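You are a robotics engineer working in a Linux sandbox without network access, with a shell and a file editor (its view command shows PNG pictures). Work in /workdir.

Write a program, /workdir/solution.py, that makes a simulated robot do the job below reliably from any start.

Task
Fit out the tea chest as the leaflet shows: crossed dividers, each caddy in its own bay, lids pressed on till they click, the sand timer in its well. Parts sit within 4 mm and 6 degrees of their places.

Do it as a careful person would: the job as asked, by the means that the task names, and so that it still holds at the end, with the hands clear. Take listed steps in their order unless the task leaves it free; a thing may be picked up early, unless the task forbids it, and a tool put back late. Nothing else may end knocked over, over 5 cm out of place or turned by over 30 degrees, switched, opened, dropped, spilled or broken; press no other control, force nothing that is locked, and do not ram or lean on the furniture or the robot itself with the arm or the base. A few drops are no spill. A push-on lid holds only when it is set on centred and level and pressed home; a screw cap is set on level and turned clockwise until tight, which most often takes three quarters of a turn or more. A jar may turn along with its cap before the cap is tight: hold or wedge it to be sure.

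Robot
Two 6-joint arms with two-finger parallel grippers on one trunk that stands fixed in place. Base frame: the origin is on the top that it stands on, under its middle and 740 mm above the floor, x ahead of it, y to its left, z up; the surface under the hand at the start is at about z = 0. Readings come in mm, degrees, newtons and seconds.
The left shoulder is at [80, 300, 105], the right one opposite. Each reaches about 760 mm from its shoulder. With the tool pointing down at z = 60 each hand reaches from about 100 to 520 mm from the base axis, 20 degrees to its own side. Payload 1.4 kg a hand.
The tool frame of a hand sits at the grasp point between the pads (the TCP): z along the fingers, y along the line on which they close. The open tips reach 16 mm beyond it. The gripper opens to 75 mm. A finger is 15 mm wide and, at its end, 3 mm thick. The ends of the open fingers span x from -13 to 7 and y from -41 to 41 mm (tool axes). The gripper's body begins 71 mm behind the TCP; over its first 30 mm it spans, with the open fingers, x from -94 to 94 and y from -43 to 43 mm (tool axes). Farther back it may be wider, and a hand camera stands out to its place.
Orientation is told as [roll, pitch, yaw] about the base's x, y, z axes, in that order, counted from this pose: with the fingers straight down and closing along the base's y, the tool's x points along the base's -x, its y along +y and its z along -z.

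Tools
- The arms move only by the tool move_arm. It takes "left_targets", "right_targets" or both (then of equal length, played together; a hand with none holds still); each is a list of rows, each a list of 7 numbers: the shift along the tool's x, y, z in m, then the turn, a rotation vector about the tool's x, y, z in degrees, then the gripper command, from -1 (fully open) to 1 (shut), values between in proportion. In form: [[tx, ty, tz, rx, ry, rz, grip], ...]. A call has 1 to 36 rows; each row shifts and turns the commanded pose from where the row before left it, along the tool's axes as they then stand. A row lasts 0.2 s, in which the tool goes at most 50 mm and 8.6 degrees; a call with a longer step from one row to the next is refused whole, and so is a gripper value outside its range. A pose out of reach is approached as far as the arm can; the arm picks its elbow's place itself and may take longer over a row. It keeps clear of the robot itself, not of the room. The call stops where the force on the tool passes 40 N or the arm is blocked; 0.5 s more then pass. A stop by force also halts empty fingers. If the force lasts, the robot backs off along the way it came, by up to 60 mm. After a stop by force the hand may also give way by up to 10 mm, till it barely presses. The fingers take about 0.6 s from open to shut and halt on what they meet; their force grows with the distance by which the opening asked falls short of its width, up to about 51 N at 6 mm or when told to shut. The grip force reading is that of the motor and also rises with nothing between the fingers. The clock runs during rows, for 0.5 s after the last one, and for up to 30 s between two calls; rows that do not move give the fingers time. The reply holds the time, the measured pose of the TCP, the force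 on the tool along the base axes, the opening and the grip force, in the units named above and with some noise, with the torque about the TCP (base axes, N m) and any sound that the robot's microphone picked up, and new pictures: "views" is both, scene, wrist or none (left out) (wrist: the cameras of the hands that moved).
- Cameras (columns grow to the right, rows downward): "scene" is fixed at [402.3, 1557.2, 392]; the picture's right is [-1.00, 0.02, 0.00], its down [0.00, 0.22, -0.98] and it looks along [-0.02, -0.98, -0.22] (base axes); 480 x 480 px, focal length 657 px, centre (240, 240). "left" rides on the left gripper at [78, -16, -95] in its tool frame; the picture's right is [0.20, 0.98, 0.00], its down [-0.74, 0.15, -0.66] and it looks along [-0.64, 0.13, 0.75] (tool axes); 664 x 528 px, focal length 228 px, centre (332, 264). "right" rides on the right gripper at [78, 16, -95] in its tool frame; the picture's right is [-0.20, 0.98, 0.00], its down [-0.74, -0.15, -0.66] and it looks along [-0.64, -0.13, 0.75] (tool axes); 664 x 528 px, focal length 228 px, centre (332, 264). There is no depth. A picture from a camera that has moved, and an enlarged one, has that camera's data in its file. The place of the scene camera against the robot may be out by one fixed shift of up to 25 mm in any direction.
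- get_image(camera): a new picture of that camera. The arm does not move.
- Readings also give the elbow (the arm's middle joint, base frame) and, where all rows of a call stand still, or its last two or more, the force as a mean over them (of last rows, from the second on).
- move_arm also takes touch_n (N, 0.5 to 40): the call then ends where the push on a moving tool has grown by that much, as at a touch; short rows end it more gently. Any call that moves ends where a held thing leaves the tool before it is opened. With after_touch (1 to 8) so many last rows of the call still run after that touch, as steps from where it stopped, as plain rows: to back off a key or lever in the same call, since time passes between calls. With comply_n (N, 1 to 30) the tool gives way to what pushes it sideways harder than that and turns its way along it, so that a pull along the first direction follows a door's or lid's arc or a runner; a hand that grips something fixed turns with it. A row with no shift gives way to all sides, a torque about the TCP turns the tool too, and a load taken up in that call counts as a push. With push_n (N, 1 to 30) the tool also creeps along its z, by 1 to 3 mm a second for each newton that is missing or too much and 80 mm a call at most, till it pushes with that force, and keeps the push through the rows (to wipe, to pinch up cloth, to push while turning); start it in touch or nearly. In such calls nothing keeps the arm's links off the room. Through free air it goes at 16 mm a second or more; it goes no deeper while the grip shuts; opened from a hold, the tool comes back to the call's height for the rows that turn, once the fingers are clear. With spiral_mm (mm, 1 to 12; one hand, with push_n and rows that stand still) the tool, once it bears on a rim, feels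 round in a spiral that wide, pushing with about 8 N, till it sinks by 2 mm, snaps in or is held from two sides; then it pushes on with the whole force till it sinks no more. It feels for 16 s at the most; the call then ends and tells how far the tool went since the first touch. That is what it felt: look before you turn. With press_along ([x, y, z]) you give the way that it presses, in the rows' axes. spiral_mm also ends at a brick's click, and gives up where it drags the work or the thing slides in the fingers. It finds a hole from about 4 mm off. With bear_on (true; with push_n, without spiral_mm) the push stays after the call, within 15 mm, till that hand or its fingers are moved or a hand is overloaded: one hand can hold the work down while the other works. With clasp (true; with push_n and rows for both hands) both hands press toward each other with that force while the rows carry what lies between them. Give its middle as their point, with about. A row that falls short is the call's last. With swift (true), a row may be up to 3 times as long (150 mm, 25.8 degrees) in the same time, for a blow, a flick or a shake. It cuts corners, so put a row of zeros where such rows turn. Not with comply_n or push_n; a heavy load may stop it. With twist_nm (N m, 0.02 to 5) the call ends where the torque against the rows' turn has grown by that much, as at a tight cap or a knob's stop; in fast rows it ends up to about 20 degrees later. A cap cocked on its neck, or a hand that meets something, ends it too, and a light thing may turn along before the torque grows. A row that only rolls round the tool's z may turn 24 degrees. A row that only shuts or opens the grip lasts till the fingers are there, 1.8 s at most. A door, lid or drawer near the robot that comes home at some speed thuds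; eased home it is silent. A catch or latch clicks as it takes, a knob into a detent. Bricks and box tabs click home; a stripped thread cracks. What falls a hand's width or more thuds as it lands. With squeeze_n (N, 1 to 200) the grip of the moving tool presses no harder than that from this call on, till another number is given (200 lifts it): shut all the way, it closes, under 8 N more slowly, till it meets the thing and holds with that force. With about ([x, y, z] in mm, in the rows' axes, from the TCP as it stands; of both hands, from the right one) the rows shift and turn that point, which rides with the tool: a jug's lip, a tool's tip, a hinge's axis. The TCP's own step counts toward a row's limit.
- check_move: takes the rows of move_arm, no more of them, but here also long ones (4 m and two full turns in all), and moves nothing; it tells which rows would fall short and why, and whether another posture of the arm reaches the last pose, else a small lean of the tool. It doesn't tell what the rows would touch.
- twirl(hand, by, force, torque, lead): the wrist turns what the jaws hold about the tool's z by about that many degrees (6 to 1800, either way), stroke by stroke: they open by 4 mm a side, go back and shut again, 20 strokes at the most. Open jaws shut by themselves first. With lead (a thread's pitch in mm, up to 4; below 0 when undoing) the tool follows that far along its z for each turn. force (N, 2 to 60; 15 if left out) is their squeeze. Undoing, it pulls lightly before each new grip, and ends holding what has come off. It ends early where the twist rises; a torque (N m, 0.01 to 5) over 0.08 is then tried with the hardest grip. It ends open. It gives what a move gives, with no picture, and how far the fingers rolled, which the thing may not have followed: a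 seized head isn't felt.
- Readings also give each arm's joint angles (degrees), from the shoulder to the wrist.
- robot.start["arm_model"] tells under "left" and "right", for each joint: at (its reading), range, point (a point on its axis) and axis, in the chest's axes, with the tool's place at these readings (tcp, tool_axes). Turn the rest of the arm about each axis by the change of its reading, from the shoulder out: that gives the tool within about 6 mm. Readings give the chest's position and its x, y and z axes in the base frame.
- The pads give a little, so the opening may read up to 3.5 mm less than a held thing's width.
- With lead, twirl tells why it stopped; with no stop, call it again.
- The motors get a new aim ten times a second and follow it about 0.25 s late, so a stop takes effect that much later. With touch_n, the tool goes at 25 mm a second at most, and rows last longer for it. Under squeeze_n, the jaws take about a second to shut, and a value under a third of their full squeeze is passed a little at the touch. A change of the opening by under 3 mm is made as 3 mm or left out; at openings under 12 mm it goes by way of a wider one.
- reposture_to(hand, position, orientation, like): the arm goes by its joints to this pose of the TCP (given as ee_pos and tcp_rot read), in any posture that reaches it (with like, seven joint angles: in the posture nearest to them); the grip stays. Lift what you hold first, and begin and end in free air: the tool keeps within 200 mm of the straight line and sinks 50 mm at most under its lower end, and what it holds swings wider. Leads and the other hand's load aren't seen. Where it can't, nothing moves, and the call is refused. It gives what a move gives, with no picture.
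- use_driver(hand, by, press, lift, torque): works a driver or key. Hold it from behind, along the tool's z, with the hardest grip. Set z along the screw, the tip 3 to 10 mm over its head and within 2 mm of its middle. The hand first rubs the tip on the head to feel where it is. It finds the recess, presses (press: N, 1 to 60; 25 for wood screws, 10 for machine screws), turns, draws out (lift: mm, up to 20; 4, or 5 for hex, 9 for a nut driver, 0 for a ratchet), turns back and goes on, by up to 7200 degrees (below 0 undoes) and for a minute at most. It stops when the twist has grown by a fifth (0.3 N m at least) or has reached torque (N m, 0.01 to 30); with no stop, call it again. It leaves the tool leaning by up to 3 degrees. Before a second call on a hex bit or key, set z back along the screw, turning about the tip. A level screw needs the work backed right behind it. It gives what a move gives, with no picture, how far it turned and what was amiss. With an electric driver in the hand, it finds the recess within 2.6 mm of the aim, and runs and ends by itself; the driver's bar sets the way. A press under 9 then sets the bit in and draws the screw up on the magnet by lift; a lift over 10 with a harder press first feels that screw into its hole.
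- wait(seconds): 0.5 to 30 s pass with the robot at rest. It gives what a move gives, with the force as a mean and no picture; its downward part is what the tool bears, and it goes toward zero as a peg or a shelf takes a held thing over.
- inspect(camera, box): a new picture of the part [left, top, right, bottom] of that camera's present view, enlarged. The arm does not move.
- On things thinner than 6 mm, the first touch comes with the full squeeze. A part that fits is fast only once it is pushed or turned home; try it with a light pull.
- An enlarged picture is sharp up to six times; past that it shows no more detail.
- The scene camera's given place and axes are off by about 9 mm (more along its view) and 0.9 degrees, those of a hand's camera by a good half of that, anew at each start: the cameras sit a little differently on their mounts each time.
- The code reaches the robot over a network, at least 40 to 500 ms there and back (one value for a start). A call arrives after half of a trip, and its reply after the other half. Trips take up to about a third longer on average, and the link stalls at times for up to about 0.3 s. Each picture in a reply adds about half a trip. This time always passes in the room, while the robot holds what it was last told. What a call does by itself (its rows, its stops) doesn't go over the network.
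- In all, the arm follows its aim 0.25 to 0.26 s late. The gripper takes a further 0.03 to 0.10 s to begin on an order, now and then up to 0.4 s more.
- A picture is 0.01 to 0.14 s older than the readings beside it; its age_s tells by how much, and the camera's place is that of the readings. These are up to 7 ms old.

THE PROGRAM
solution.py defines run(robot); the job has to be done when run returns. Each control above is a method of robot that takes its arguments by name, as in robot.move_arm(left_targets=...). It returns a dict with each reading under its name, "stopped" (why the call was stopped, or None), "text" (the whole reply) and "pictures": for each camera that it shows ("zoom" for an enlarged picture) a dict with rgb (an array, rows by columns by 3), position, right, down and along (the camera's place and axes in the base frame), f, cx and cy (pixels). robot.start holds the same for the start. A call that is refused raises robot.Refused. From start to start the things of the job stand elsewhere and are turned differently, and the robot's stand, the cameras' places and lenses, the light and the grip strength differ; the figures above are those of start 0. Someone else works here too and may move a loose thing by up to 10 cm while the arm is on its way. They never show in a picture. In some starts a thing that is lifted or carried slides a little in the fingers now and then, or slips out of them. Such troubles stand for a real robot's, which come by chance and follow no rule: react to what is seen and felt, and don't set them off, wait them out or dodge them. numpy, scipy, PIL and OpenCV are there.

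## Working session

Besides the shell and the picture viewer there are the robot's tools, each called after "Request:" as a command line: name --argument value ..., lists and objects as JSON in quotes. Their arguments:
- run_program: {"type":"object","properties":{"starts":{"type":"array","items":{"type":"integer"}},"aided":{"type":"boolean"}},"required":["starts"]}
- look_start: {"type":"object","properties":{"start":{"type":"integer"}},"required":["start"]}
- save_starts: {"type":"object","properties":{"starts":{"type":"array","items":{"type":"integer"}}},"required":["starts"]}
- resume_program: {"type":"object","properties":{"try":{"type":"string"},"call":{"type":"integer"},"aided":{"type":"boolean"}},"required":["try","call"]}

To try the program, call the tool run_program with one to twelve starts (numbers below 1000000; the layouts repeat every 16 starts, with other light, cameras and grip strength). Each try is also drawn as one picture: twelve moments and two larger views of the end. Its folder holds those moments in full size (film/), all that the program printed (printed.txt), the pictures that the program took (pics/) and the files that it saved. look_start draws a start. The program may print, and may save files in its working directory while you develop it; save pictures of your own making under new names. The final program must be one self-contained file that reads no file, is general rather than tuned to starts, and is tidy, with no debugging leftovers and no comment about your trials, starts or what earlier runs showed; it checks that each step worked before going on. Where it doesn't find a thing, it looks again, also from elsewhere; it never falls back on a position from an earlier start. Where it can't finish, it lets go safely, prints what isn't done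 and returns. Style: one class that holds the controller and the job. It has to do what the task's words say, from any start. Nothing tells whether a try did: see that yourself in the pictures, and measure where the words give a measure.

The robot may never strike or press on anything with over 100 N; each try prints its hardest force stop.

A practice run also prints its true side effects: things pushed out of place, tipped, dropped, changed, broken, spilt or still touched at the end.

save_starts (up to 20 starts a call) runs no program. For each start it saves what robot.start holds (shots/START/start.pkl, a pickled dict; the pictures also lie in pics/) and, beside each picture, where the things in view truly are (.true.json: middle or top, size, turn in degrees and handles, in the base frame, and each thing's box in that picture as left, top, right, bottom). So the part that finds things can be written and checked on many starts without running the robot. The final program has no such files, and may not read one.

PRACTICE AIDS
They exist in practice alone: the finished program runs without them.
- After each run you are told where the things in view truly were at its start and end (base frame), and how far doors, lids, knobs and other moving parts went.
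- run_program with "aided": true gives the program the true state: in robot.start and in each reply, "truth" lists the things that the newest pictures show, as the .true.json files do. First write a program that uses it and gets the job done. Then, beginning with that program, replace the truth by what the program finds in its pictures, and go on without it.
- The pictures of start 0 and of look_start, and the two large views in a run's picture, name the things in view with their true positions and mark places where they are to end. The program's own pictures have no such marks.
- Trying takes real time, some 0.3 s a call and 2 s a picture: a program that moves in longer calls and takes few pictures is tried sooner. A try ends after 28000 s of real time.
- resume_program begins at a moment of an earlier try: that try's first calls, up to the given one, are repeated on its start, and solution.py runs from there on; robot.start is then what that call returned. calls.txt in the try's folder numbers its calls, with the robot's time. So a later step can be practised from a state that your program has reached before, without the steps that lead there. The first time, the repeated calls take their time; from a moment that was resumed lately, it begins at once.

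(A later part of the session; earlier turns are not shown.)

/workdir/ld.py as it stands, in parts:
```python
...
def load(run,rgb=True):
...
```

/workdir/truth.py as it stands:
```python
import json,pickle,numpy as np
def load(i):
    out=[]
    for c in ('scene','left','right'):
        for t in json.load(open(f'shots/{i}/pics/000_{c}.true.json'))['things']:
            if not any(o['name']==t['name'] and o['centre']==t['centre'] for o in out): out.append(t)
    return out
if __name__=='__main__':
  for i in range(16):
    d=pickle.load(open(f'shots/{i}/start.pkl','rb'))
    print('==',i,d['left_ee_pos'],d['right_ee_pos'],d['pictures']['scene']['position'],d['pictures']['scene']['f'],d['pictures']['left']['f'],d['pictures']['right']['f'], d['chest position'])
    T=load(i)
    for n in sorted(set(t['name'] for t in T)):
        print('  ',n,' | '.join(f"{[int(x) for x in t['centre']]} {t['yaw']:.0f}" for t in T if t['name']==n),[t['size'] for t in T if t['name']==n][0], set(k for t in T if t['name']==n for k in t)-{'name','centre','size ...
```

```bash
cd /workdir && sed -n 420,900p src/d_fitter.py
```

```text
    def suspects(self, name, views):
        """Poses at which the thing seems to stand in these pictures, the likeliest first."""
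        shape = self.outline(name)
        spots = [(view, spot) for view in views for spot in blobs(view, shape) if self.vacant(spot)
                 and in_sight(view, np.array([[*spot, shape.height]]), self.screens(view, name))[0]]
        spots.sort(key=lambda pair: norm(pair[0].camera[:2, 3] - pair[1]))
        tried, results = [], []
        for view, spot in spots:
            if sum(norm(spot - other) < shape.radius for other in tried) < 3:
                tried.append(spot)
                results += [self.fit(view, name, pose, pose, (3, 3, 1, 0.3, 0.3, 0.01 if shape.drums else 4))
                            for pose in self.guesses(view, name, spot)]
        for found in results:
            scores, shares = zip(*[colour_scores(view, shape, found.pose, table_shifts(4, 2),
                                                 self.screens(view, name)) for view in views])
            weights = np.square(shares)
            found.belief = found.quality * np.max(scores, 1) @ weights / (weights.sum() + 0.1)
        self.report(name, results)
        return [upright(found.pose) for found in sorted(results, key=lambda found: -found.belief)
                if found.belief > 0.08 and self.vacant(found.pose[:2, 3])]

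    def high_postures(self, swings, count):
        """Random postures in which the hand is well above the things and clear of all."""
        low, high = np.clip(sorted(swings), *sorted(self.arm.inward * SWINGS))
        joints = self.random.uniform((low, -35, 35, 20, -25, -105), (high, 50, 130, 84, 25, 105), (count, 6))
        joints = joints[self.lowest(tool_at(self.arm, joints)) > 125]
        return joints[np.minimum(*self.clearance(joints, 75)) > 35]

    def viewpoint(self, name, pose):
        """A posture with a near and free sight of the thing."""
        arm, points = self.arm, moved(pose, self.shapes[name].corners[::5])
        joints = self.high_postures(bearing(pose[:3, 3] - arm.foot[:3, 3]) + np.array([-45, 45]), 4000)
        cameras = tool_at(arm, joints) @ arm.mount
        scores = overlooked(cameras, points).mean(1) / np.maximum(norm((cameras - pose)[:, :3, 3], axis=1), 200)
        best = np.argsort(-scores)[:30]
        views = [self.view_from(camera) for camera in cameras[best]]
        shares = [in_sight(view, points, self.screens(view, name)).mean() for view in views]
        return joints[best[np.argmax(scores[best] * (np.square(shares) + 0.01))]]

    def examine(self, name, pose):
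        """Looks closely whether the thing is about there and, if so, notes its place."""
        self.stand_off(self.viewpoint(name, pose))
        view = self.look_at((name, pose), margin=30)
        found = max((self.fit_standing(view, name, guess, 4)
                     for guess in [pose, *self.guesses(view, name, pose[:2, 3])]), key=lambda found: found.merit)
        self.note('examine', name, found.quality, found.colour, found.share, self.err(name, found.pose))
        if found.quality > 0.7 and found.colour > 0.12 and found.share > 0.25:
            self.set_place(name, found.pose)
        else:
            self.dismissed.append((self.shapes[name], pose[:2, 3]))

    def find(self, name, views):
        """Examines the places where the lost thing may be, going by hints and by the pictures."""
        for pose in self.hints.pop(name, []):
            if name in self.lost:
                self.examine(name, pose)
        enough = len(self.dismissed) + 3
        for pose in self.suspects(name, views) if name in self.lost else ():
            refusals = sum(shape is self.shapes[name] and norm(spot - pose[:2, 3]) < 30
                           for shape, spot in self.dismissed)
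            if name in self.lost and refusals < 2 and len(self.dismissed) < enough:
                self.examine(name, pose)

    def hunt(self, views=()):
        """Looks at ever new parts of the table till all lost things are found."""
        arm, self.dismissed = self.arm, []
        cells = table_shifts(780, 30) + (*arm.foot[:2, 3], 10)
        cells = cells[(cells[:, X] > -120) & (norm(cells - arm.foot[:3, 3], axis=1) < 790) & (self.gaps(cells) > 5)]
        odds = np.exp(-norm(cells - {**self.lost, **self.places}["chest"][:3, 3], axis=1) / 150)
        for name in self.lost.keys() & self.hints:
            odds += 20 * np.exp(-norm(cells[:, :2] - self.lost[name][:2, 3], axis=1) / 60)
        for _ in range(18):
            for name in [name for name in self.lost if name not in self.carriers]:
                self.find(name, views)
            if not self.lost:
                return
            for view in views:
                seen = in_sight(view, cells, self.screens(view, None))
                odds *= 1 - overlooked(view.camera, cells) * np.where(seen, 0.95, 0.2)
            postures = self.high_postures(arm.inward * SWINGS, 2000)
            self.stand_off(postures[np.argmax(overlooked(tool_at(arm, postures) @ arm.mount, cells) @ odds)])
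            views = [self.look()]
        raise Setback("not found: " + ", ".join(self.lost))

    # ------------------------------------------------------------------------ getting to know the table

    def look_out(self, swing):
        """Takes a picture from high up; the table shows the camera's colours, the fingers its mount."""
        arm = self.arm
        self.swing(LOOKOUT + (swing * arm.inward, 0, 0, 0, 0, 0))
        picture = self.snap()
        arm.gains = table_gains(picture) if arm.gains is None else arm.gains
        view = self.look(picture)
        fingers = match(view, view.hand, self.tool(), view.camera, (5, 5, 5, 0.4, 0.4, 0.4), [])
        view.mount = inv(fingers.pose) @ view.camera
        arm.views.append(view)
        return view

    def spot_chest(self, swings):
        """Looks out in these directions for the chest, at any distance and lean."""
        arm = self.arm
        for view in map(self.look_out, swings):
            for spot in blobs(view, self.shapes["chest"]):
                for pose in self.guesses(view, "chest", spot, depths=(-0.15, 0, 0.15)):
                    ray = moved(pose, [self.shapes["chest"].middle])[0] - view.camera[:3, 3]
                    pivot = (shift(*view.camera[:3, 3] + ray) @ turn(Z, bearing(ray))
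                             @ turn(Y, np.degrees(np.arcsin(-ray[Z] / norm(ray)))))
                    arm.sights.append(self.fit(view, "chest", pose, pivot, (25, 4, 4, 4, 4, 4)))
        arm.sights = sorted(filter(convincing, arm.sights),
                            key=lambda found: found.merit * found.quality * found.share)[-1:]
        arm.mount = arm.mount @ to_pose(np.median([to_step(inv(arm.mount) @ view.mount) for view in arm.views], 0))
        self.swing(LOOKOUT)

    def choose_arm(self):
        """Finds the chest and takes the arm on its side."""
        for self.arm in self.arms:
            self.swing(LOOKOUT)
        for swings in ((0, 25, 50), (-12, 12, 37), (-25, 62, 75)):
            for self.arm in self.arms:
                self.spot_chest(swings)
            sights = [found for arm in self.arms for found in arm.sights]
            if sights:
                self.arm = self.arms[int(max(sights, key=lambda found: found.merit).pose[Y, 3] < 0)]
                if self.arm.sights:
                    return
        raise Setback("not found: chest")

    def calibrate(self):
        """Finds the arm's errors that make all sights of the chest agree on one level pose."""
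        arm = self.arm
        newest = arm.sights[-1]
        newest.seen = inv(newest.view.camera) @ newest.pose @ newest.anchor
        doubt = 100 * to_step(inv(newest.seen) @ to_pose(np.diag(CAMERA_DOUBT) / 100) @ newest.seen)
        newest.root = np.linalg.cholesky(inv(2 * inv(newest.firmness) + doubt.T @ doubt)).T
        joints, ways, seen, anchors, roots = map(np.array, zip(*[
            (found.view.joints, found.view.way, found.seen, found.anchor, found.root) for found in arm.sights]))
        chest = shift(z=-newest.pose[Z, 3]) @ upright(newest.pose)
        home = (arm.foot @ link_poses(arm.home)[-1])[:3, 3]

        def misfits(values):
            arm.errors = USUAL_ERRORS + ERROR_SPREAD * values[3:].reshape(-1, 6)
            self.places["chest"] = chest @ shift(*10 * values[:2]) @ turn(Z, values[2])
            measured = tool_at(arm, joints, ways) @ arm.mount @ seen
            steps = (roots @ to_step(inv(measured) @ self.places["chest"] @ anchors)[..., None])[..., 0]
            steps /= (1 + (steps ** 2).sum(1, keepdims=True) / 20) ** 0.25
            self.misfit = norm(steps, axis=1)
            return np.r_[steps.ravel(), values[3:], (tool_at(arm, arm.home)[:3, 3] - home) / (1, 1, 3)]

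        start = np.r_[0, 0, 0, ((arm.errors - USUAL_ERRORS) / ERROR_SPREAD).ravel()]
        misfits(least_squares(misfits, start, max_nfev=60).x)
        for view in arm.views:
            view.camera = tool_at(arm, view.joints, view.way) @ arm.mount

    def sight_chest(self, view):
        found = self.fit(view, "chest", self.places["chest"], view.camera, (5, 5, 5, 1.5, 1.5, 1.5))
        if convincing(found):
            self.arm.sights.append(found)
            self.calibrate()

    def chest_viewpoints(self, count):
        """Postures that see the chest, as unlike each other as can be."""
        arm, middle = self.arm, moved(self.places["chest"], [self.shapes["chest"].middle])[0]
        joints = self.high_postures(bearing(middle - arm.foot[:3, 3]) + np.array([-40, 40]), 6000)
        x, y, z = moved(inv(tool_at(arm, joints) @ arm.mount), [middle])[:, 0].T
        joints = joints[(abs(x) < 0.6 * z) & (abs(y / z + 0.5) < 0.2) & (z > 150) & (z < 300)]
        chosen = [arm.joints]
        for _ in range(min(count, len(joints))):
            apart = norm((joints[:, None] - chosen) / (40, 25, 30, 25, 25, 70), axis=2)
            chosen.append(joints[apart.min(1).argmax()])
        return sorted(chosen[1:], key=lambda posture: posture[5])

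    def spot_leaflet(self):
        """Notes where the leaflet stands, so that the arm keeps off it and off all behind it."""
        arm, chest = self.arm, self.places["chest"][:2, 3]
        direction = bearing(chest - arm.foot[:2, 3])
        views = sorted(arm.views, key=lambda view: abs(view.joints[0] - direction))[:3]
        pose, score = find_leaflet(views, chest, direction)
        if score < 0.15:
            views = [self.look_out(direction * arm.inward + aside) for aside in (-35, 0, 35)]
            pose, score = find_leaflet(views, chest, direction)
        self.note('leaflet', score)
        if score >= 0.15:
            self.places["leaflet"] = self.places["wall"] = pose

    def survey(self):
        """Chooses the arm, learns its errors and finds the things."""
        self.choose_arm()
        arm = self.arm
        self.shapes["robot"], self.places["robot"] = robot_shape(arm.inward), np.eye(4)
        self.calibrate()
        for swing in (-25, 75, 100):
            self.look_out(swing)
        for view in arm.views:
            if view is not arm.sights[0].view:
                self.sight_chest(view)
        self.spot_leaflet()
        for posture in self.chest_viewpoints(8):
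            self.travel(posture)
            arm.views.append(self.look())
            self.sight_chest(arm.views[-1])
        self.hunt(arm.views)
        self.table = ConvexHull([pose[:2, 3] for pose in (arm.foot, *self.places.values())]).equations

    # ------------------------------------------------------------------------ planning

    def strain(self, tools, gap, spared):
        """How awkward tool poses are for the arm; over 100 where they cannot be taken."""
        joints = joints_at(self.arm, tools)
        free = room(self.arm, joints - (0, 0, 0, 9, 0, 0))
        costs = (0.01 * abs(joints[..., 5]) + 0.03 * abs(joints[..., 4]) + 0.2 * np.maximum(10 - free, 0)
                 + np.maximum(joints[..., 3] - JOINT_RANGE[1, 3] + 10, 0) ** 2 / 40
                 + np.maximum(18 - slack(self.arm, joints), 0) ** 2 / 12)
        costs[free < 0] += 1000
        if (free >= 0).any():
            fingers, body = self.clearance(joints[free >= 0], gap, spared)
            costs[free >= 0] += (np.maximum(5 - fingers, 0) + 0.2 * np.maximum(25 - body, 0)
                                 + 100 * ((fingers < -1) | (body < 4)))
        return costs

    def pick_strain(self, name, pose):
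        """The strain of taking the part from that pose, for each of its grasps."""
        kind = HANDLING[name]
        tools = pose @ kind.grasps
        stages = np.array([tools @ shift(z=-35), tools, shift(z=16) @ tools])
        return self.strain(stages, kind.gap, [name]).max(0) + 0.08 * abs(kind.tilt - 15) + 0.2 * abs(kind.roll)

    def put_strain(self, name, tools):
        kind = HANDLING[name]
        return self.strain(np.array([tools, shift(z=kind.rise + 16) @ tools]), kind.width + 3, [name]).max(0)

    def seatings(self, name):
        """For each of the part's grasps: the least strain of seating it, and the tool's pose for that."""
        kind, (base, seat) = HANDLING[name], SEATS[name]
        tools = self.places[base] @ seat @ kind.grasps
        costs = self.put_strain(name, tools) + 100 * (abs(kind.tilt) > kind.steepest)
        alike = np.arange(len(costs)).reshape(-1, len(kind.turns), kind.headings // len(kind.turns))
        best = np.take_along_axis(alike, costs[alike].argmin(1)[:, None], 1)
        best = np.broadcast_to(best, alike.shape).ravel()
        return costs[best], tools[best]

    def choose(self, costs, *stops):
        """The cheapest option whose stops (a tool pose for each option) the hand reaches, or None."""
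        return next((index for index in np.argsort(costs)[:30]
                     if costs[index] < 100 and all(self.reaches(tools[index]) for tools in stops)), None)

    def resting_place(self):
        """A free place on the table for the load, from which it can be taken again and seated."""
        arm, name, foot = self.arm, self.load, self.arm.foot[:3, 3] * (1, 1, 0)
        kind, (base, seat) = HANDLING[name], SEATS[name]
        spots = table_shifts(640, 20) + foot
        spots = spots[(spots[:, :2] @ self.table[:, :2].T + self.table[:, 2] < 0).all(1)]
        free = self.gaps(spots + (0, 0, 10), table=False)
        costs = (0.4 * (80 - free) + 0.015 * norm(spots - self.tool()[:3, 3], axis=1)
                 + 0.03 * abs(norm(spots - foot, axis=1) - 380) + 1000 * (free < 45))
        order = np.argsort(costs)
        poses = shift(*spots.T)[:, None] @ turn(Z, np.arange(0, 360, 15))
        order = order[(room(arm, joints_at(arm, poses[order] @ inv(self.hold))) > 5).any(1)][:60:3]
        poses, goal = poses[order], self.places[base] @ seat
        twist = heading(poses) - bearing(poses[..., :3, 3] - foot) - heading(goal) + bearing(goal[:3, 3] - foot)
        costs = (costs[order, None] + self.put_strain(name, poses @ inv(self.hold))
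                 + 0.04 * abs(wrapped(twist * len(kind.turns))) / len(kind.turns)).ravel()
        order, seating = np.argsort(costs)[:20], self.seatings(name)[0]
        poses = poses.reshape(-1, 4, 4)[order]
        costs = costs[order] + [min(50, (self.pick_strain(name, pose) + seating).min()) / 2 for pose in poses]
        best = self.choose(costs, poses @ inv(self.hold))
        if best is None:
            raise Setback(f"there is no room to put the {name} down")
        self.note('rest', poses[best][:2, 3], costs[best])
        return poses[best]

    # ------------------------------------------------------------------------ handling

    def check_grip(self):
        if abs(self.opening() - HANDLING[self.load].width - 0.5) > 4.5:
            raise Missing(self.load)

    def measure_hold(self, doubt, view=None):
        """Measures how the load sits in the fingers."""
        self.check_grip()
        tool, name = self.tool(), self.load
        for doubt in (doubt, 5):
            view = view or self.look_at((name, tool @ self.hold))
            found = self.fit(view, name, tool @ self.hold, tool @ shift(z=8),
                             (doubt, 0.3 * doubt, doubt, 0.5 * doubt, 2 * doubt, 0.4 * doubt))
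            if found.quality > 0.65:
                self.hold = inv(tool) @ found.pose
                return
            view = None
        raise Setback(f"the {name} is not seen in the fingers")

    def visit(self, name, grasp):
        """Looks at the part from above the way to that grasp. Tells whether it is in sight."""
        self.stand_off(self.way_up(self.posture(self.places[name] @ grasp @ shift(z=-35)))[-1])
        return self.confirm(self.carriers.get(name, name), 4)

    def read_label(self, name):
        """Turns a caddy's pose so that its label is at the front. Tells whether that is certain."""
        kind, votes, novelty = HANDLING[name], np.zeros(360), 100
        costs = self.pick_strain(name, self.places[name]) + 0.2 * abs(kind.tilt - 37)
        for _ in range(4):
            index = np.argmin(costs - 0.3 * novelty)
            novelty = np.minimum(novelty, abs(wrapped(kind.around - kind.around[index])))
            if costs[index] < 100 and self.visit(name, kind.grasps[index]):
                view = self.look_at((name, self.places[name]))
                self.confirm(name, 1.5, view)
                votes += label_votes(view, self.places[name], self.screens(view, name))
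            scores = ndimage.uniform_filter1d(votes, LABEL_SPAN, mode="wrap") * LABEL_SPAN
            likely = wrapped(np.flatnonzero(scores > scores.max() - 2) - scores.argmax())
            self.note('label', scores.max(), np.ptp(likely), self.err(name, self.places[name] @ turn(Z, scores.argmax() + likely.mean() + 90)))
            if np.ptp(likely) < 10:
                break
        self.places[name] = self.places[name] @ turn(Z, scores.argmax() + likely.mean() + 90)
        return np.ptp(likely) < 10

    def pick(self, name, grasp):
        """Closes in on the part, measuring its place at each stage, then grips and lifts it."""
        kind = HANDLING[name]
        self.visit(name, grasp)
        self.review()
        self.arm.gap = kind.gap
        self.travel(self.posture(self.places[name] @ grasp @ shift(z=-35)))
        self.confirm(self.carriers.get(name, name), 2.5)
        self.glide(self.places[name] @ grasp @ shift(z=-28))
        if not self.confirm(name, 1.5):
            raise Missing(name)
        self.glide(self.places[name] @ grasp @ shift(z=-3), pace=5, touch_n=6)
        self.confirm(name, 1)
        self.glide(self.places[name] @ grasp, pace=5, touch_n=6)
        miss = to_step(inv(self.places[name] @ grasp) @ self.tool())
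        if norm(miss[:3]) > 5:
            raise Setback(f"the fingers do not get round the {name}")
        self.set_gap(0, squeeze_n=kind.squeeze)
        self.note('closed', self.opening(), miss)
        sunk = norm(self.offset(name)[:2]) < 20
        self.hints[name] = [self.places[name]]
        self.carriers.pop(name, None)
        self.load, self.hold = name, inv(self.tool()) @ self.places.pop(name)
        self.hold[Y, 3] -= moved(self.hold, [kind.point])[0, Y]
        self.check_grip()
        self.lift(16 + sunk * kind.rise)
        self.measure_hold(1.5)

    def release(self):
        """Opens the fingers just enough and draws them back."""
        name, self.load = self.load, None
        self.places[name] = upright(self.tool() @ self.hold)
        self.set_gap(min(75, self.opening() + (6 if name in CADDIES else 14)))
        self.glide(shift(z=15) @ self.tool() @ shift(z=-20), pace=7)

    def set_down(self):
        """Puts a divider back in its stand, and any other load on a free part of the table."""
        if self.load in DIVIDERS:
            self.insert("stand", IN_STAND[self.load], 12)
        else:
            pose = self.resting_place()
            self.travel(self.posture(shift(z=15) @ pose @ inv(self.hold)))
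            self.measure_hold(1.5)
            self.glide(shift(z=8) @ pose @ inv(self.hold))
            self.glide(shift(z=-12) @ pose @ inv(self.hold), pace=2.5, touch_n=4)
        self.release()

    def insert(self, base, seat, rise):
        """Lowers the load by rise into a seat on the base, feeling for it in small circles."""
        name = self.load
        seats = seat @ HANDLING[name].turns
        costs = self.put_strain(name, self.places[base] @ seats @ inv(self.hold))
        seat = seats[costs.argmin()]

        def above(height, aside=np.eye(4)):
            return self.places[base] @ seat @ shift(z=height) @ aside @ inv(self.hold)

        def height():
            self.check_grip()
            return (inv(self.places[base] @ seat) @ self.tool() @ self.hold)[Z, 3]

        def wiggle(force, radius):
            angle = 1.3 * np.arange(8) + self.random.uniform(0, 6.3)
            radii = radius * np.array([0, 0, 1, 1, 1, 1, 1, 0])
            self.push(force, above(height(), shift(radii * np.cos(angle), radii * np.sin(angle))
                                   @ turn(Z, 0.8 * radii * np.sin(0.6 * angle))))
            self.note('  wiggle', force, to_step(inv(self.places[base] @ seat) @ self.tool() @ self.hold))

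        self.travel(self.posture(above(rise + 16)))
        self.confirm(base, 3)
        self.hints[name] = [self.places[base] @ seat]
        for _ in range(5):
            self.measure_hold(1.5)
            self.glide(above(rise + 8))
            view = self.look_at((name, self.tool() @ self.hold), (name, self.places[base] @ seat), margin=22)
            self.measure_hold(0.8, view)
            self.confirm(base, 1.2, view)
            self.glide(above(rise + 4.5))
            self.glide(above(rise + 2))
            for radius in (0.6, 0.7, 0.8, 1.0, 1.3):
                wiggle(2.5, radius)
                if height() < max(rise - 7, 4):
                    self.glide(above(-3), pace=3, touch_n=5)
                    for force in (3, 5, 7):
                        if height() > 3:
                            wiggle(force, 0.6)
                    break
            self.note('down', to_step(inv(self.places[base] @ seat) @ self.tool() @ self.hold))
            if height() < 4.5 and (name not in LIDS or self.press_home()):
                return
            self.lift(rise + 16 - height())
        raise Setback(f"the {name} does not go in")

    def press_home(self):
        """Presses the held lid on, ever harder, and tells whether it has clicked."""
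        for force in (12, 20, 26, 30):
            self.push(force, [self.tool()] * 7)
            if self.load in self.clicked:
                break
        self.note('pressed', force, self.clicked)
        self.lift(force / 4)
        return self.load in self.clicked

    def offset(self, name):
        """The shift and the turn of the part from its seat."""
        base, seat = SEATS[name]
        misses = to_step(inv(self.places[base] @ seat @ HANDLING[name].turns) @ self.places[name])
        return misses[abs(misses[:, 5]).argmin()]

    def sits(self, name):
        """Whether the part is seen to be in its seat; a lid has to have clicked there."""
        if name in LIDS:
            return name in self.clicked
        if norm(self.offset(name)[:3]) > 20:
            return False
        view = self.look_at((name, self.places[name]), ("chest", self.places["chest"]))
        self.confirm("chest", 2, view)
        self.confirm(name, 2, view)
        miss = self.offset(name)
        self.note('sits', name, miss)
        return norm(miss[:2]) < 5 and abs(miss[Z]) < 3 and (len(HANDLING[name].turns) > 2 or abs(miss[5]) < 4)

    def carry(self, name):
        """Takes the part to its seat or, where one grasp cannot do that, to a handier place."""
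        kind, place = HANDLING[name], self.places[name]
        if len(kind.turns) > 2:
            self.places[name] = shift(*place[:3, 3]) @ turn(Z, bearing(place[:3, 3] - self.arm.foot[:3, 3]))
        known = name not in CADDIES or self.read_label(name)
        tools = self.places[name] @ kind.grasps
        costs = self.pick_strain(name, self.places[name])
        costs += self.random.uniform(0, 3 * self.setbacks[name], len(costs))
        seating, seated_tools = self.seatings(name)
        both = costs + seating + 100 * (costs + seating > costs.min() + seating.min() + 12)
        direct = self.choose(both, tools, seated_tools) if known else None
        index = self.choose(costs, tools) if direct is None else direct
        if index is None:
            raise Setback(f"the {name} is out of reach")
        self.note('plan', name, direct, costs[index], seating[index], kind.tilt[index], kind.roll[index])
        self.pick(name, kind.grasps[index])
        if direct is None:
            self.set_down()
        else:
            self.insert(*SEATS[name], kind.rise)
            self.release()

    # ------------------------------------------------------------------------ the whole job

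    def lose(self, name):
        """Notes that a thing has to be looked for, together with all that it rests in."""
        if name == self.load:
            self.lost[name], self.load = self.tool() @ self.hold, None
            self.set_gap(min(75, HANDLING[name].width + 8))
        else:
            while name in self.carriers:
                name = self.carriers[name]
            self.hints[name] = [self.places[name]]
            self.forget(name)

    def fit_parts(self, names):
        """Does one step of the leaflet, the handiest part first, and tries again after setbacks."""
        trouble = Setback("a part does not sit as it should")
        for _ in range(7 + 2 * len(names)):
            left = [name for name in names if name not in self.done]
            name, self.clicked = left[0], False
            try:
                self.hunt()
                if self.load:
```

```bash
cd /workdir && sed -n 890,940p src/d_fitter.py; cat src/a_geometry.py src/b_shapes.py; cat dev.py; cat x3.py x4.py
```

```text
            self.forget(name)

    def fit_parts(self, names):
        """Does one step of the leaflet, the handiest part first, and tries again after setbacks."""
        trouble = Setback("a part does not sit as it should")
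        for _ in range(7 + 2 * len(names)):
            left = [name for name in names if name not in self.done]
            name, self.clicked = left[0], False
            try:
                self.hunt()
                if self.load:
                    self.set_down()
                name = min(left, key=lambda part: self.pick_strain(part, self.places[part]).min()
                           + 5 * self.setbacks[part])
                if not self.sits(name):
                    self.carry(name)
                    if not self.sits(name):
                        continue
                self.done.add(name)
                self.carriers[name] = SEATS[name][0]
                if len(left) == 1:
                    return
            except Setback as setback:
                self.note('TROUBLE', repr(setback))
                trouble = setback
                self.setbacks[name] += 1
                if isinstance(setback, Missing):
                    self.lose(setback.name)
        raise trouble

    def withdraw(self):
        """Puts down what the hand still holds and takes the hand clear."""
        if self.load:
            self.set_down()
        self.travel(LOOKOUT)

    def run(self):
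        try:
            self.survey()
            for names in (DIVIDERS[:1], DIVIDERS[1:], CADDIES, LIDS, ("sand timer",)):
                self.fit_parts(names)
        except (Setback, self.robot.Refused) as trouble:
            print(f"Stopped: {trouble}. Not fitted:", ", ".join(name for name in SEATS if name not in self.done))
        self.withdraw()


def run(robot):
    TeaChestFitter(robot).run()
"""Fits out the tea chest: crossed dividers, four caddies, their lids and the sand timer.

Lengths are in mm and angles in degrees. A pose is a 4 x 4 matrix; most helpers also take
stacks of poses. Things are found by matching their known shapes to the hand cameras' pictures.
"""
from itertools import product
from types import SimpleNamespace

import cv2
import numpy as np
from numpy.linalg import inv, norm
from scipy import ndimage
from scipy.optimize import least_squares
from scipy.spatial import ConvexHull
from scipy.spatial.transform import Rotation

# ---------------------------------------------------------------------------- poses

X, Y, Z = range(3)
DOWN = np.diag([-1.0, 1.0, -1.0, 1.0])


def shift(x=0.0, y=0.0, z=0.0):
    offset = np.stack(np.broadcast_arrays(x, y, z), -1)
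    pose = np.tile(np.eye(4), offset.shape[:-1] + (1, 1))
    pose[..., :3, 3] = offset
    return pose


def turn(axis, angle):
    angle = np.radians(angle)
    pose = np.tile(np.eye(4), np.shape(angle) + (1, 1))
    i, j = (axis + 1) % 3, (axis + 2) % 3
    pose[..., i, i] = pose[..., j, j] = np.cos(angle)
    pose[..., j, i], pose[..., i, j] = np.sin(angle), -np.sin(angle)
    return pose


def to_pose(step):
    """The pose of a shift and a rotation vector."""
    step = np.array(step, float)
    pose = shift(step[..., 0], step[..., 1], step[..., 2])
    spin = Rotation.from_rotvec(step[..., 3:].reshape(-1, 3), degrees=True)
    pose[..., :3, :3] = spin.as_matrix().reshape(step.shape[:-1] + (3, 3))
    return pose


def to_step(pose):
    spin = Rotation.from_matrix(pose[..., :3, :3]).as_rotvec(degrees=True)
    return np.concatenate([pose[..., :3, 3], spin], -1)


def moved(pose, points):
    """Points (n x 3) carried by a pose, or by each pose of a stack."""
    return np.asarray(points) @ np.swapaxes(pose[..., :3, :3], -1, -2) + pose[..., None, :3, 3]


def wrapped(angle):
    return (angle + 180) % 360 - 180


def bearing(vector):
    return np.degrees(np.arctan2(vector[..., Y], vector[..., X]))


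def heading(pose):
    return bearing(pose[..., :3, X])


def lean(pose):
    return np.degrees(np.arccos(np.clip(pose[..., Z, Z], -1, 1)))


def grid(*axes):
    return [values.ravel() for values in np.meshgrid(*axes, indexing="ij")]


# ---------------------------------------------------------------------------- the arms

SHOULDER, UPPER_ARM, FOREARM, ELBOW_CRANK, WRIST = 20.0, 264.0, 252.24, 13.76, 74.0
TCP_OFFSET = np.array([44.0, 0.0, 166.3])
JOINT_AXES = (Z, Y, Y, Y, X, Z)


def link_poses(joints):
    """The poses of the six links and of the tool, in the frame of the arm's foot."""
    q = np.moveaxis(np.asarray(joints, float), -1, 0)
    poses = [turn(Z, q[0])]
    for link in (shift(x=SHOULDER) @ turn(Y, q[1]),
                 shift(z=UPPER_ARM) @ turn(Y, q[2] - ELBOW_CRANK),
                 shift(z=FOREARM) @ turn(Y, q[3] + ELBOW_CRANK - 180),
                 shift(z=-WRIST) @ turn(X, q[4]),
                 turn(Z, q[5]),
                 DOWN @ shift(*TCP_OFFSET)):
        poses.append(poses[-1] @ link)
    return poses


def joints_for(tool):
    """The inverse of link_poses; the elbow is straight where the pose is too far away."""
    wrist = tool[..., :3, 3] - tool[..., :3, :3] @ TCP_OFFSET
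    swing = bearing(wrist)
    rest = turn(Z, -swing) @ tool @ DOWN
    pitch = np.arctan2(rest[..., X, Z], rest[..., Z, Z])
    side = -np.arcsin(np.clip(rest[..., Y, Z], -1, 1))
    roll = np.arctan2(rest[..., Y, X], rest[..., Y, Y])
    out = norm(wrist[..., :2], axis=-1) - SHOULDER + WRIST * np.sin(pitch)
    up = wrist[..., Z] + WRIST * np.cos(pitch)
    cosine = (out ** 2 + up ** 2 - UPPER_ARM ** 2 - FOREARM ** 2) / (2 * UPPER_ARM * FOREARM)
    bend = np.arccos(np.clip(cosine, -1, 1))
    lift = np.arctan2(out, up) - np.arctan2(FOREARM * np.sin(bend), UPPER_ARM + FOREARM * cosine)
    lift, bend, pitch, side, roll = np.degrees([lift, bend, pitch, side, roll])
    bend = bend + ELBOW_CRANK
    return np.stack([swing, lift, bend, pitch + 180 - lift - bend, side, roll], -1)


def jacobian(joints):
    """The tool's shift and turn (rows) for one radian of each joint (columns)."""
    *links, tool = link_poses(joints)
    return np.stack([np.concatenate([np.cross(link[..., :3, axis], (tool - link)[..., :3, 3]),
                                     link[..., :3, axis]], -1)
                     for link, axis in zip(links, JOINT_AXES)], -1)


def levers(joints):
    """The lever (m) of the hand's weight about each joint."""
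    links = link_poses(joints)
    middle = moved(links[5], [(0, 0, -50)])[..., 0, :]
    return np.stack([np.cross(link[..., :3, axis], link[..., :3, 3] - middle)[..., Z]
                     for link, axis in zip(links, JOINT_AXES)], -1) / 1000
# ---------------------------------------------------------------------------- shapes
# A shape is a set of convex, coloured solids and of short edge pieces. An edge piece is a row
# of its middle, its run and a flag that tells if it shows inside the outline too.

def solid(colour, corners):
    corners = np.array(corners, float)
    planes = np.unique(ConvexHull(corners).equations.round(5), axis=0)
    return SimpleNamespace(colour=colour, corners=corners, planes=planes)


def block(colour, xs, ys, zs):
    return solid(colour, list(product(xs, ys, zs)))


def lathe(colour, *profile):
    return solid(colour, np.vstack([ring(r, z, count=24)[:, :3] for r, z in profile]))


def line(*corners, sharp=True, pitch=6.0):
    pieces = []
    for start, end in zip(np.array(corners[:-1], float), np.array(corners[1:], float)):
        count = max(1, round(norm(end - start) / pitch))
        run = (end - start) / count
        pieces += [[*(start + (k + 0.5) * run), *run, sharp] for k in range(count)]
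    return np.array(pieces)


def frame(xs, ys, z, **style):
    return line(*[(xs[i], ys[j], z) for i, j in ((0, 0), (1, 0), (1, 1), (0, 1), (0, 0))], **style)


def ring(radius, z, x=0.0, sharp=True, count=48):
    angle = np.arange(count) * 2 * np.pi / count
    run, same = 2 * np.pi * radius / count, np.ones(count)
    return np.c_[x + radius * np.cos(angle), radius * np.sin(angle), z * same,
                 -run * np.sin(angle), run * np.cos(angle), 0 * same, sharp * same]


def moved_edges(pose, edges):
    return np.c_[moved(pose, edges[:, :3]), edges[:, 3:6] @ pose[:3, :3].T, edges[:, 6]]


def make_shape(solids, edges, drums=(), band=2.0):
    """drums: (radius, foot, top) of round parts; band: how far from the outline colours count."""
    corners = np.vstack([part.corners for part in solids])
    middle = (corners.min(0) + corners.max(0)) / 2
    return SimpleNamespace(solids=solids, edges=np.vstack(edges), drums=drums, band=band,
                           corners=corners, middle=middle, height=corners[:, Z].max(),
                           radius=norm(corners - middle, axis=1).max())


def joined(shape, other, pose):
    """The shape with another one on it."""
    solids = [solid(part.colour, moved(pose, part.corners)) for part in other.solids]
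    return make_shape(shape.solids + solids, [shape.edges, moved_edges(pose, other.edges)],
                      shape.drums, shape.band)


CHEST_FLOOR, CHEST_RIM, WELL_RIM, WELL_X, BAY = 9.0, 52.0, 34.0, 90.0, 29.5


def chest_shape():
    outer, inner, end, groove = 67.0, 56.0, 112.0, 3.5
    full, tall = (-outer, outer), (0, CHEST_RIM)
    plinth = (-outer - 4, end + 4), (-outer - 4, outer + 4)
    solids = [block("mahogany", *plinth, (2.5, 5.5)),
              block("mahogany", (outer, end), full, (0, WELL_RIM))]
    edges = [frame(full, full, CHEST_RIM), ring(14.9, WELL_RIM, x=WELL_X, count=28),
             frame(*plinth, 2.5, sharp=False, pitch=12), frame(*plinth, 5.5, sharp=False, pitch=12),
             line(*[(x, y, WELL_RIM) for x, y in
                    ((outer, outer), (end, outer), (end, -outer), (outer, -outer))])]
    for side in (-1, 1):
        wall = (side * inner, side * outer)
        solids += [block("mahogany", wall, full, tall), block("mahogany", full, wall, tall)]
        edges += [line((x, side * outer, foot), (x, side * outer, top)) for x, foot, top in
                  ((-outer, 10, CHEST_RIM), (outer, WELL_RIM, CHEST_RIM), (end, 10, WELL_RIM))]
        half_wall = np.vstack([
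            line((inner, side * 6, CHEST_RIM), (inner, side * inner, CHEST_RIM)),
            line((inner, side * groove, 20), (inner, side * groove, 48))])
        edges += [moved_edges(turn(Z, angle), half_wall) for angle in (0, 90, 180, 270)]
    return make_shape(solids, edges, band=5.0)


def divider_shape(colour, slot_on_top):
    long, thick, tall, slot = 60.5, (-3.0, 3.0), 43.0, 3.5
    mouth, back = (tall, 0.0) if slot_on_top else (0.0, tall)
    solids = [block(colour, (-long, long), thick, (back, tall / 2))]
    edges = [line((-long, y, back), (long, y, back), pitch=5) for y in thick]
    for side in (-1, 1):
        near, far = side * slot, side * long
        solids.append(block(colour, (near, far), thick, (0, tall)))
        edges += [line((near, y, tall / 2), (near, y, mouth), (far, y, mouth), (far, y, back),
                       pitch=4) for y in thick]
        edges += [line((far, -2, z), (far, 2, z), pitch=2) for z in (0, tall)]
    return make_shape(solids, edges)


def stand_shape():
    plate = (-45, 45), (-50, 50)
    solids = [block("wood", *plate, (0, 8))]
    edges = [frame(*plate, 8), frame(*plate, 0, sharp=False)]
    for y in (-33.5, -18.5, 18.5, 33.5):
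        solids.append(block("wood", (-40, 40), (y - 4, y + 4), (0, 20)))
        edges.append(frame((-40, 40), (y - 4, y + 4), 20, pitch=10))
    return make_shape(solids, edges, band=3.0)


def caddy_shape(colour):
    return make_shape([lathe(colour, (23.1, 0), (25.1, 2), (25.1, 73.5), (24.7, 74))],
                      [ring(22, 74), ring(24.7, 74), ring(25.1, 2, sharp=False)], [(25.1, 2, 73.5)])


def lid_shape():
    brim, plug = ((25, 7), (25, 9), (18, 11.3), (5, 13)), ((20.3, 0), (21.7, 3), (21.7, 7))
    knob, neck = ((8, 17), (8, 26), (7, 27), (2, 28)), ((5, 10), (5, 18))
    return make_shape([lathe("yellow", *profile) for profile in (brim, plug, knob, neck)],
                      [ring(*brim[1]), ring(*brim[0], sharp=False), ring(*plug[0], sharp=False),
                       ring(*knob[0], count=20), ring(*knob[1], count=20), ring(*knob[2], sharp=False, count=16)],
                      [(8, 17, 26)])


def timer_shape():
    return make_shape([lathe("yellow", (14, 69), (14, 78)), lathe("yellow", (13, 0), (14, 1), (14, 9)),
                       lathe("glass", (13.5, 9), (13.5, 69))],
                      [ring(14, z, sharp=z > 1, count=32) for z in (78, 69, 1)],
                      [(14, 1, 9), (14, 69, 78)])


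def leaflet_shape():
    board = [(x, y, z) for x in (-210, 210) for y, z in ((-96, 2), (-94, 0), (45, 265), (47, 264))]
    prop = [(x, y, z) for x in (-170, 170) for y, z in ((-85, 0), (97, 0), (30, 215))]
    return make_shape([solid("paper", board), solid("paper", prop)],
                      [line(board[0], board[4], board[6], board[2], board[0], pitch=15)], band=6.0)


# Cuts through a finger: the depth, the back edge, the inner and the outer face.
FINGER = np.array([(16, -5.1, 0, 2.8), (-10.9, -27.8, 0.4, 7.6), (-45, -66, 0.4, 21.8), (-68, -97, 0.4, 23)])
FINGER_FRONT = 6.6


def hand_shape(opening):
    """The fingers and the gripper's body, in the tool frame."""
    solids = [block("black", (-94, 4), (-44, 44), (-100, -60)),
              block("black", (-74, -14), (-30, 30), (-200, -100))]
    edges = []
    for side in (-1, 1):
        cuts = [[(x, side * (opening / 2 + y), z) for x in (FINGER_FRONT, back) for y in faces]
                for z, back, *faces in FINGER]
        solids += [solid("black", lower + upper) for lower, upper in zip(cuts, cuts[1:])]
        edges += [line(*[cut[k] for cut in cuts[:count]], sharp=False, pitch=4)
                  for k, count in ((0, 2), (1, 3), (2, 2))]
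        edges += [line(cuts[0][0], cuts[0][k], sharp=False, pitch=pitch) for k, pitch in ((1, 1), (2, 3))]
    return make_shape(solids, edges)


def finger_points(opening):
    """Points on the fingers' faces, closest together at the tips."""
    depth, part, face, side = grid((16, 11, 5, -2, -11, -22, -34, -45, -68), (0, 0.3, 0.65, 1),
                                   (0, 1), (-1, 1))
    back, thick = (np.interp(-depth, -FINGER[:, 0], FINGER[:, column]) for column in (1, 3))
    return np.c_[back + part * (FINGER_FRONT - back), side * (opening / 2 + face * thick), depth]


def robot_shape(idle_side):
    """The camera mast, the arms' feet and the arm that stays folded."""
    mast = [(x - 0.47 * z, y, z) for x in (-12, 30) for y in (-18, 18) for z in (30, 700)]
    solids = [lathe("black", (48, 0), (48, 35), (30, 75)), solid("black", mast)]
    solids += [block("black", (15, 105), (y - 45, y + 45), (0, 140)) for y in (-300, 300)]
    idle = (idle_side * 250, idle_side * 350)
    solids += [block("black", (-110, 110), idle, (100, 400)), block("black", (0, 290), idle, (215, 520))]
    return make_shape(solids, [np.zeros((0, 7))])


COLOURS = ("red", "green", "blue", "yellow")
DIVIDERS = ("pale divider", "dark divider")
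CADDIES = tuple(f"{colour} caddy" for colour in COLOURS)
LIDS = tuple(f"lid {number}" for number in range(1, 5))
IN_STAND = {"pale divider": shift(0, 26, 8), "dark divider": shift(0, -26, 8)}
SHAPES = {"chest": chest_shape(), "stand": stand_shape(), "leaflet": leaflet_shape(), "sand timer": timer_shape(),
          "pale divider": divider_shape("wood", True), "dark divider": divider_shape("walnut", False),
          **{name: caddy_shape(colour) for name, colour in zip(CADDIES, COLOURS)},
          **dict.fromkeys(LIDS, lid_shape())}
WALL = make_shape([block("paper", (-1500, 1500), (120, 900), (0, 900))], [np.zeros((0, 7))])


def cast(shape, eye, rays, grown=0.0):
    """Where rays from the eye enter each solid, in ray lengths; infinite where they miss."""
    entries = []
    for part in shape.solids:
        height = part.planes[:, :3] @ eye + part.planes[:, 3] - grown
        rate = rays @ part.planes[:, :3].T
        crossing = -height / np.where(rate == 0, 1e-12, rate)
        enter = np.where(rate < 0, crossing, 0).max(1)
        leave = np.where(rate >= 0, crossing, np.inf).min(1)
        entries.append(np.where(enter < leave, enter, np.inf))
    return np.array(entries)


def distance(shape, pose, points, cap=60.0):
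    """How far points are from a shape at least (capped); below zero inside it."""
    local = moved(inv(pose), points.reshape(-1, 3))
    gaps = np.full(len(local), cap)
    near = ((local > shape.corners.min(0) - cap) & (local < shape.corners.max(0) + cap)).all(1)
    close = local[near].T
    gaps[near] = np.min([(part.planes[:, :3] @ close + part.planes[:, 3:]).max(0)
                         for part in shape.solids], axis=0, initial=cap)
    return gaps.reshape(points.shape[:-1])


import pickle, time
class Rec:
    def __init__(s,robot):
        s.r=robot;s.start=robot.start;s.Refused=robot.Refused;s.f=open('rec.pkl','wb');s.n=0;s.tag=None
        s.put('start',{},robot.start)
    def put(s,name,k,o):
        o=dict(o);o['pictures']={c:{a:b for a,b in p.items() if a!='rgb'} for c,p in o.get('pictures',{}).items()}
        pickle.dump(dict(n=s.n,name=name,args=k,out=o,tag=s.tag),s.f);s.f.flush();s.n+=1
    def __getattr__(s,name):
        def f(**k):
            o=getattr(s.r,name)(**k);s.put(name,k,o);return o
        return f
np.set_printoptions(suppress=True,linewidth=200,precision=2)
def true_places(T):
    out={};lids=0
    for t in T:
        n=t['name'];P=shift(*t['centre'][:2],t['foot_top_z'][0])@turn(Z,t['yaw'])
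        k={'tea chest':'chest','divider stand':'stand','caddy lid':'lid','tea caddy':'caddy'}.get(n,n)
        if k=='chest':P=P@shift(-22.5)
        if k=='stand':P=P@turn(Z,90)
        out.setdefault(k,[]).append(P)
    return out
class Dev(TeaChestFitter):
    def __init__(s,robot):
        super().__init__(robot);s.logf=open('log.txt','w');s.fitf=open('fits.pkl','wb');s.t0=time.process_time()
    def note(s,*a):
        print(f'[{s.robot.n} {time.process_time()-s.t0:.0f}s]',*[f'{x:.2f}' if isinstance(x,(float,np.floating)) else x for x in a],file=s.logf,flush=True)
    def err(s,name,P):
        k='lid' if name in LIDS else 'caddy' if name in CADDIES else name
        c=true_places(s.robot.truths).get(k)
        if not c: return None
        T=min(c,key=lambda T:norm(T[:3,3]-P[:3,3]));return np.r_[P[:3,3]-T[:3,3],wrapped(heading(P)-heading(T))].round(1)
    def report(s,name,R):
        R=sorted(R,key=lambda f:-f.belief);E=[s.err(name,f.pose) for f in R]
        bad=[(f,e) for f,e in zip(R,E) if e is None or norm(e[:2])>20 or(not s.shapes[name].drums and abs(e[3])>10)]
        R and s.note('find',name,len(R),*[f'| b{f.belief:.2f} q{f.quality:.2f} c{f.colour:.2f} {e}' for f,e in list(zip(R,E))[:1]+bad[:1]])
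    verbose=False
    def fit(s,view,name,pose,pivot,spread):
        f=super().fit(view,name,pose,pivot,spread)
        if s.verbose:
            pickle.dump(dict(n=getattr(view,'n',s.robot.n),name=name,pose=pose,pivot=pivot,spread=spread,camera=view.camera,mount=s.arm.mount,gains=s.arm.gains,opening=s.opening(),places=s.places,load=s.load,hold=s.hold,out=f.pose,quality=f.quality,arm=s.arm.name),s.fitf);s.fitf.flush()
            s.note(' fit',name,f'q{f.quality:.2f} c{f.colour:.2f} sh{f.share:.2f}',to_step(inv(pivot)@f.pose@inv(pose)@pivot).round(1))
            if not hasattr(view,'im'): view.im=np.clip(view.rgb*1.4,0,255).astype('u1')[...,::-1].copy();view.n=s.robot.n
            if f.share:
                for a in pixels_of(view,f.edges.points): cv2.circle(view.im,(int(a[0]+.5),int(a[1]+.5)),1,(0,255,0) if name!=s.load else (255,0,255),-1)
            cv2.imwrite(f'o{view.n:04d}.jpg',view.im)
        return f
    def send(s,aims,**k):
        r=super().send(aims,**k)
        x={a:b for a,b in s.reply.items() if a not in s.robot.start and 'mean force' not in a and 'joints allow' not in a and 'stopped' not in a}
        if x or (s.reply['stopped'] and 'as much as was asked' not in s.reply['stopped']): s.note('REPLY',s.reply['stopped'],x)
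        return r
    def reaches(s,tool):
        r=super().reaches(tool)
        if not r: s.note('unreachable',joints_at(s.arm,tool).round())
        return r
    def survey(s):
        super().survey();s.verbose=True
        s.note('misfit',s.misfit);s.note('errors',*s.arm.errors);s.note('chest',s.err('chest',s.places['chest']),'leaflet',s.err('leaflet',s.places['leaflet']))
class Rec2(Rec):
    truths=()
    def put(s,name,k,o):
        s.truths=list(o.get('truth',[]))+[t for t in s.truths if t not in o.get('truth',[])];super().put(name,k,o)
def run(robot):
    import traceback
    d=Dev(Rec2(robot))
    try: d.run()
    except Exception as e: d.note('CRASH',traceback.format_exc()[-700:])
    d.note('END',len(d.done),d.reply['clock'])
def run(robot):
    d=Dev(Rec2(robot));d.survey()
    for n in sorted(LIDS,key=lambda n:d.pick_strain(n,d.places[n]).min())[1:]:
        try: d.carry(n)
        except Setback as e:
            d.note('TROUBLE',repr(e))
            if isinstance(e,Missing): d.lose(e.name);d.hunt()
            if d.load: d.set_down()
def run(robot):
    d=Dev(Rec2(robot));d.survey();arm=d.arm
    P=shift(390,330)@turn(Z,5)
    for gap in (15,36):
      arm.gap=gap
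      for t in (30,44,52,58,64):
        T=P@turn(Y,-t)@DOWN;T=shift(z=15-d.lowest(T))@T
        d.travel(d.posture(T)) if t==30 else d.glide(T)
        d.glide(shift(z=-30)@T,pace=1,touch_n=3);d.push(2,[d.tool()]*5)
        W=d.tool();d.note('touch',gap,t,180-lean(W),W[2,3],moved(W,[(-5.1,0,16),(-94,0,-71),(-97,0,-68)])[:,2],d.reply[arm.name+'_wrist_force'])
        d.lift(20)
```

```bash
cd /workdir && cat plan.py | head -40; ls shots | head -50; ls shots/1 shots/1/pics; python - <<'E'
import json,glob,numpy as np
for s in list(range(16)):
    T={}
    for f in glob.glob(f'shots/{s}/pics/*.true.json'):
        d=json.load(open(f))
        d=d if isinstance(d,list) else d.get('things',d)
        for t in d: T[(t['name'],tuple(t['centre']))]=t
    ch=[k[1] for k in T if k[0]=='tea chest'][0]
    side=1 if ch[1]>0 else -1
    out=[]
    for k in T:
        if k[0] in('caddy lid','sand timer','tea caddy'):
            r=np.hypot(k[1][0]-60,k[1][1]-300*side);r2=np.hypot(k[1][0]-60,k[1][1]+300*side)
            if r>600: out.append((k[0],k[1][:2],round(r),round(r2)))
    print(s,ch[:2],out)
E
```

```text
from kin2 import *
import truth,time
from multiprocessing import Pool
def job(a):
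    i,off=a
    d=TeaChestFitter(SimpleNamespace(start=pickle.load(open(f'shots/{i}/start.pkl','rb'))));tp=true_places(truth.load(i));d.lost={};d.carriers={}
    d.arm=d.arms[int(tp['chest'][0][1,3]<0)];E=USUAL_ERRORS.copy();E[0,3]=off;E[3,0]=4.1*off;d.arm.errors=E
    d.shapes['robot'],d.places['robot']=robot_shape(d.arm.inward),np.eye(4)
    for k,v in tp.items():
        for n,P in zip(CADDIES if k=='caddy' else LIDS if k=='lid' else [k],v): d.places[n]=P
    d.places['wall']=d.places['leaflet'];out=[];t=time.time()
    for names in (DIVIDERS[:1], DIVIDERS[1:], CADDIES, LIDS, ("sand timer",)):
        left=list(names)
        while left:
            n=min(left,key=lambda p:d.pick_strain(p,d.places[p]).min() if p in d.places else 0);left.remove(n)
            if n in d.places:
                if len(HANDLING[n].turns)>2: d.places[n]=shift(*d.places[n][:3,3])@turn(Z,bearing(d.places[n][:3,3]-d.arm.foot[:3,3]))
                c=d.pick_strain(n,d.places[n]);s=d.seatings(n)[0];k=HANDLING[n];j=c.argmin()
                out.append(f'{(c+s).min():.0f}' if (c+s).min()<100 else f'[{c.min():.0f} {k.tilt[j]}/{k.roll[j]} {s.min():.0f}]')
            d.places[n]=d.places[SEATS[n][0]]@SEATS[n][1]
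        out.append('|')
    return f'{i} {off} '+' '.join(out)
for l in Pool(4).map(job,[(i,o) for i in (2,4,7,14) for o in (-8,)]): print(l)
0
1
10
1001
1003
1004
1007
11
12
13
14
15
17
19
2
20
23
27
28
3
31
33
35
4
43
44
47
5
50003
50011
50012
6
7
777777
8
9
shots/1:
pics
start.pkl

shots/1/pics:
000_left.json
000_left.png
000_left.true.json
000_right.json
000_right.png
000_right.true.json
000_scene.json
000_scene.png
000_scene.true.json
0 (379.0, 189.0) [('caddy lid', (642.0, 593.0), 652, 1066)]
1 (265.0, 173.0) [('caddy lid', (749.0, 372.0), 693, 962)]
2 (384.0, 153.0) [('caddy lid', (783.0, 395.0), 729, 1003), ('caddy lid', (768.0, 506.0), 737, 1073), ('caddy lid', (643.0, 538.0), 630, 1021)]
3 (389.0, -246.0) [('caddy lid', (470.0, 183.0), 634, 426)]
4 (343.0, 177.0) [('caddy lid', (663.0, 383.0), 609, 911)]
5 (375.0, 97.0) [('caddy lid', (653.0, 551.0), 644, 1037)]
6 (384.0, 168.0) []
7 (435.0, 125.0) [('caddy lid', (788.0, 294.0), 728, 940), ('caddy lid', (762.0, 392.0), 708, 986), ('caddy lid', (646.0, 458.0), 607, 958)]
8 (320.0, 77.0) []
9 (261.0, 338.0) [('caddy lid', (639.0, 591.0), 648, 1063), ('caddy lid', (700.0, 402.0), 648, 950)]
10 (272.0, -340.0) []
11 (378.0, 146.0) [('caddy lid', (778.0, 351.0), 720, 969), ('caddy lid', (592.0, 578.0), 600, 1027), ('caddy lid', (672.0, 515.0), 649, 1019)]
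12 (365.0, -134.0) []
13 (350.0, -206.0) []
14 (298.0, 200.0) [('caddy lid', (756.0, 216.0), 701, 866), ('caddy lid', (659.0, 454.0), 618, 963)]
15 (373.0, -133.0) [('sand timer', (722.0, -389.0), 668, 955)]
```

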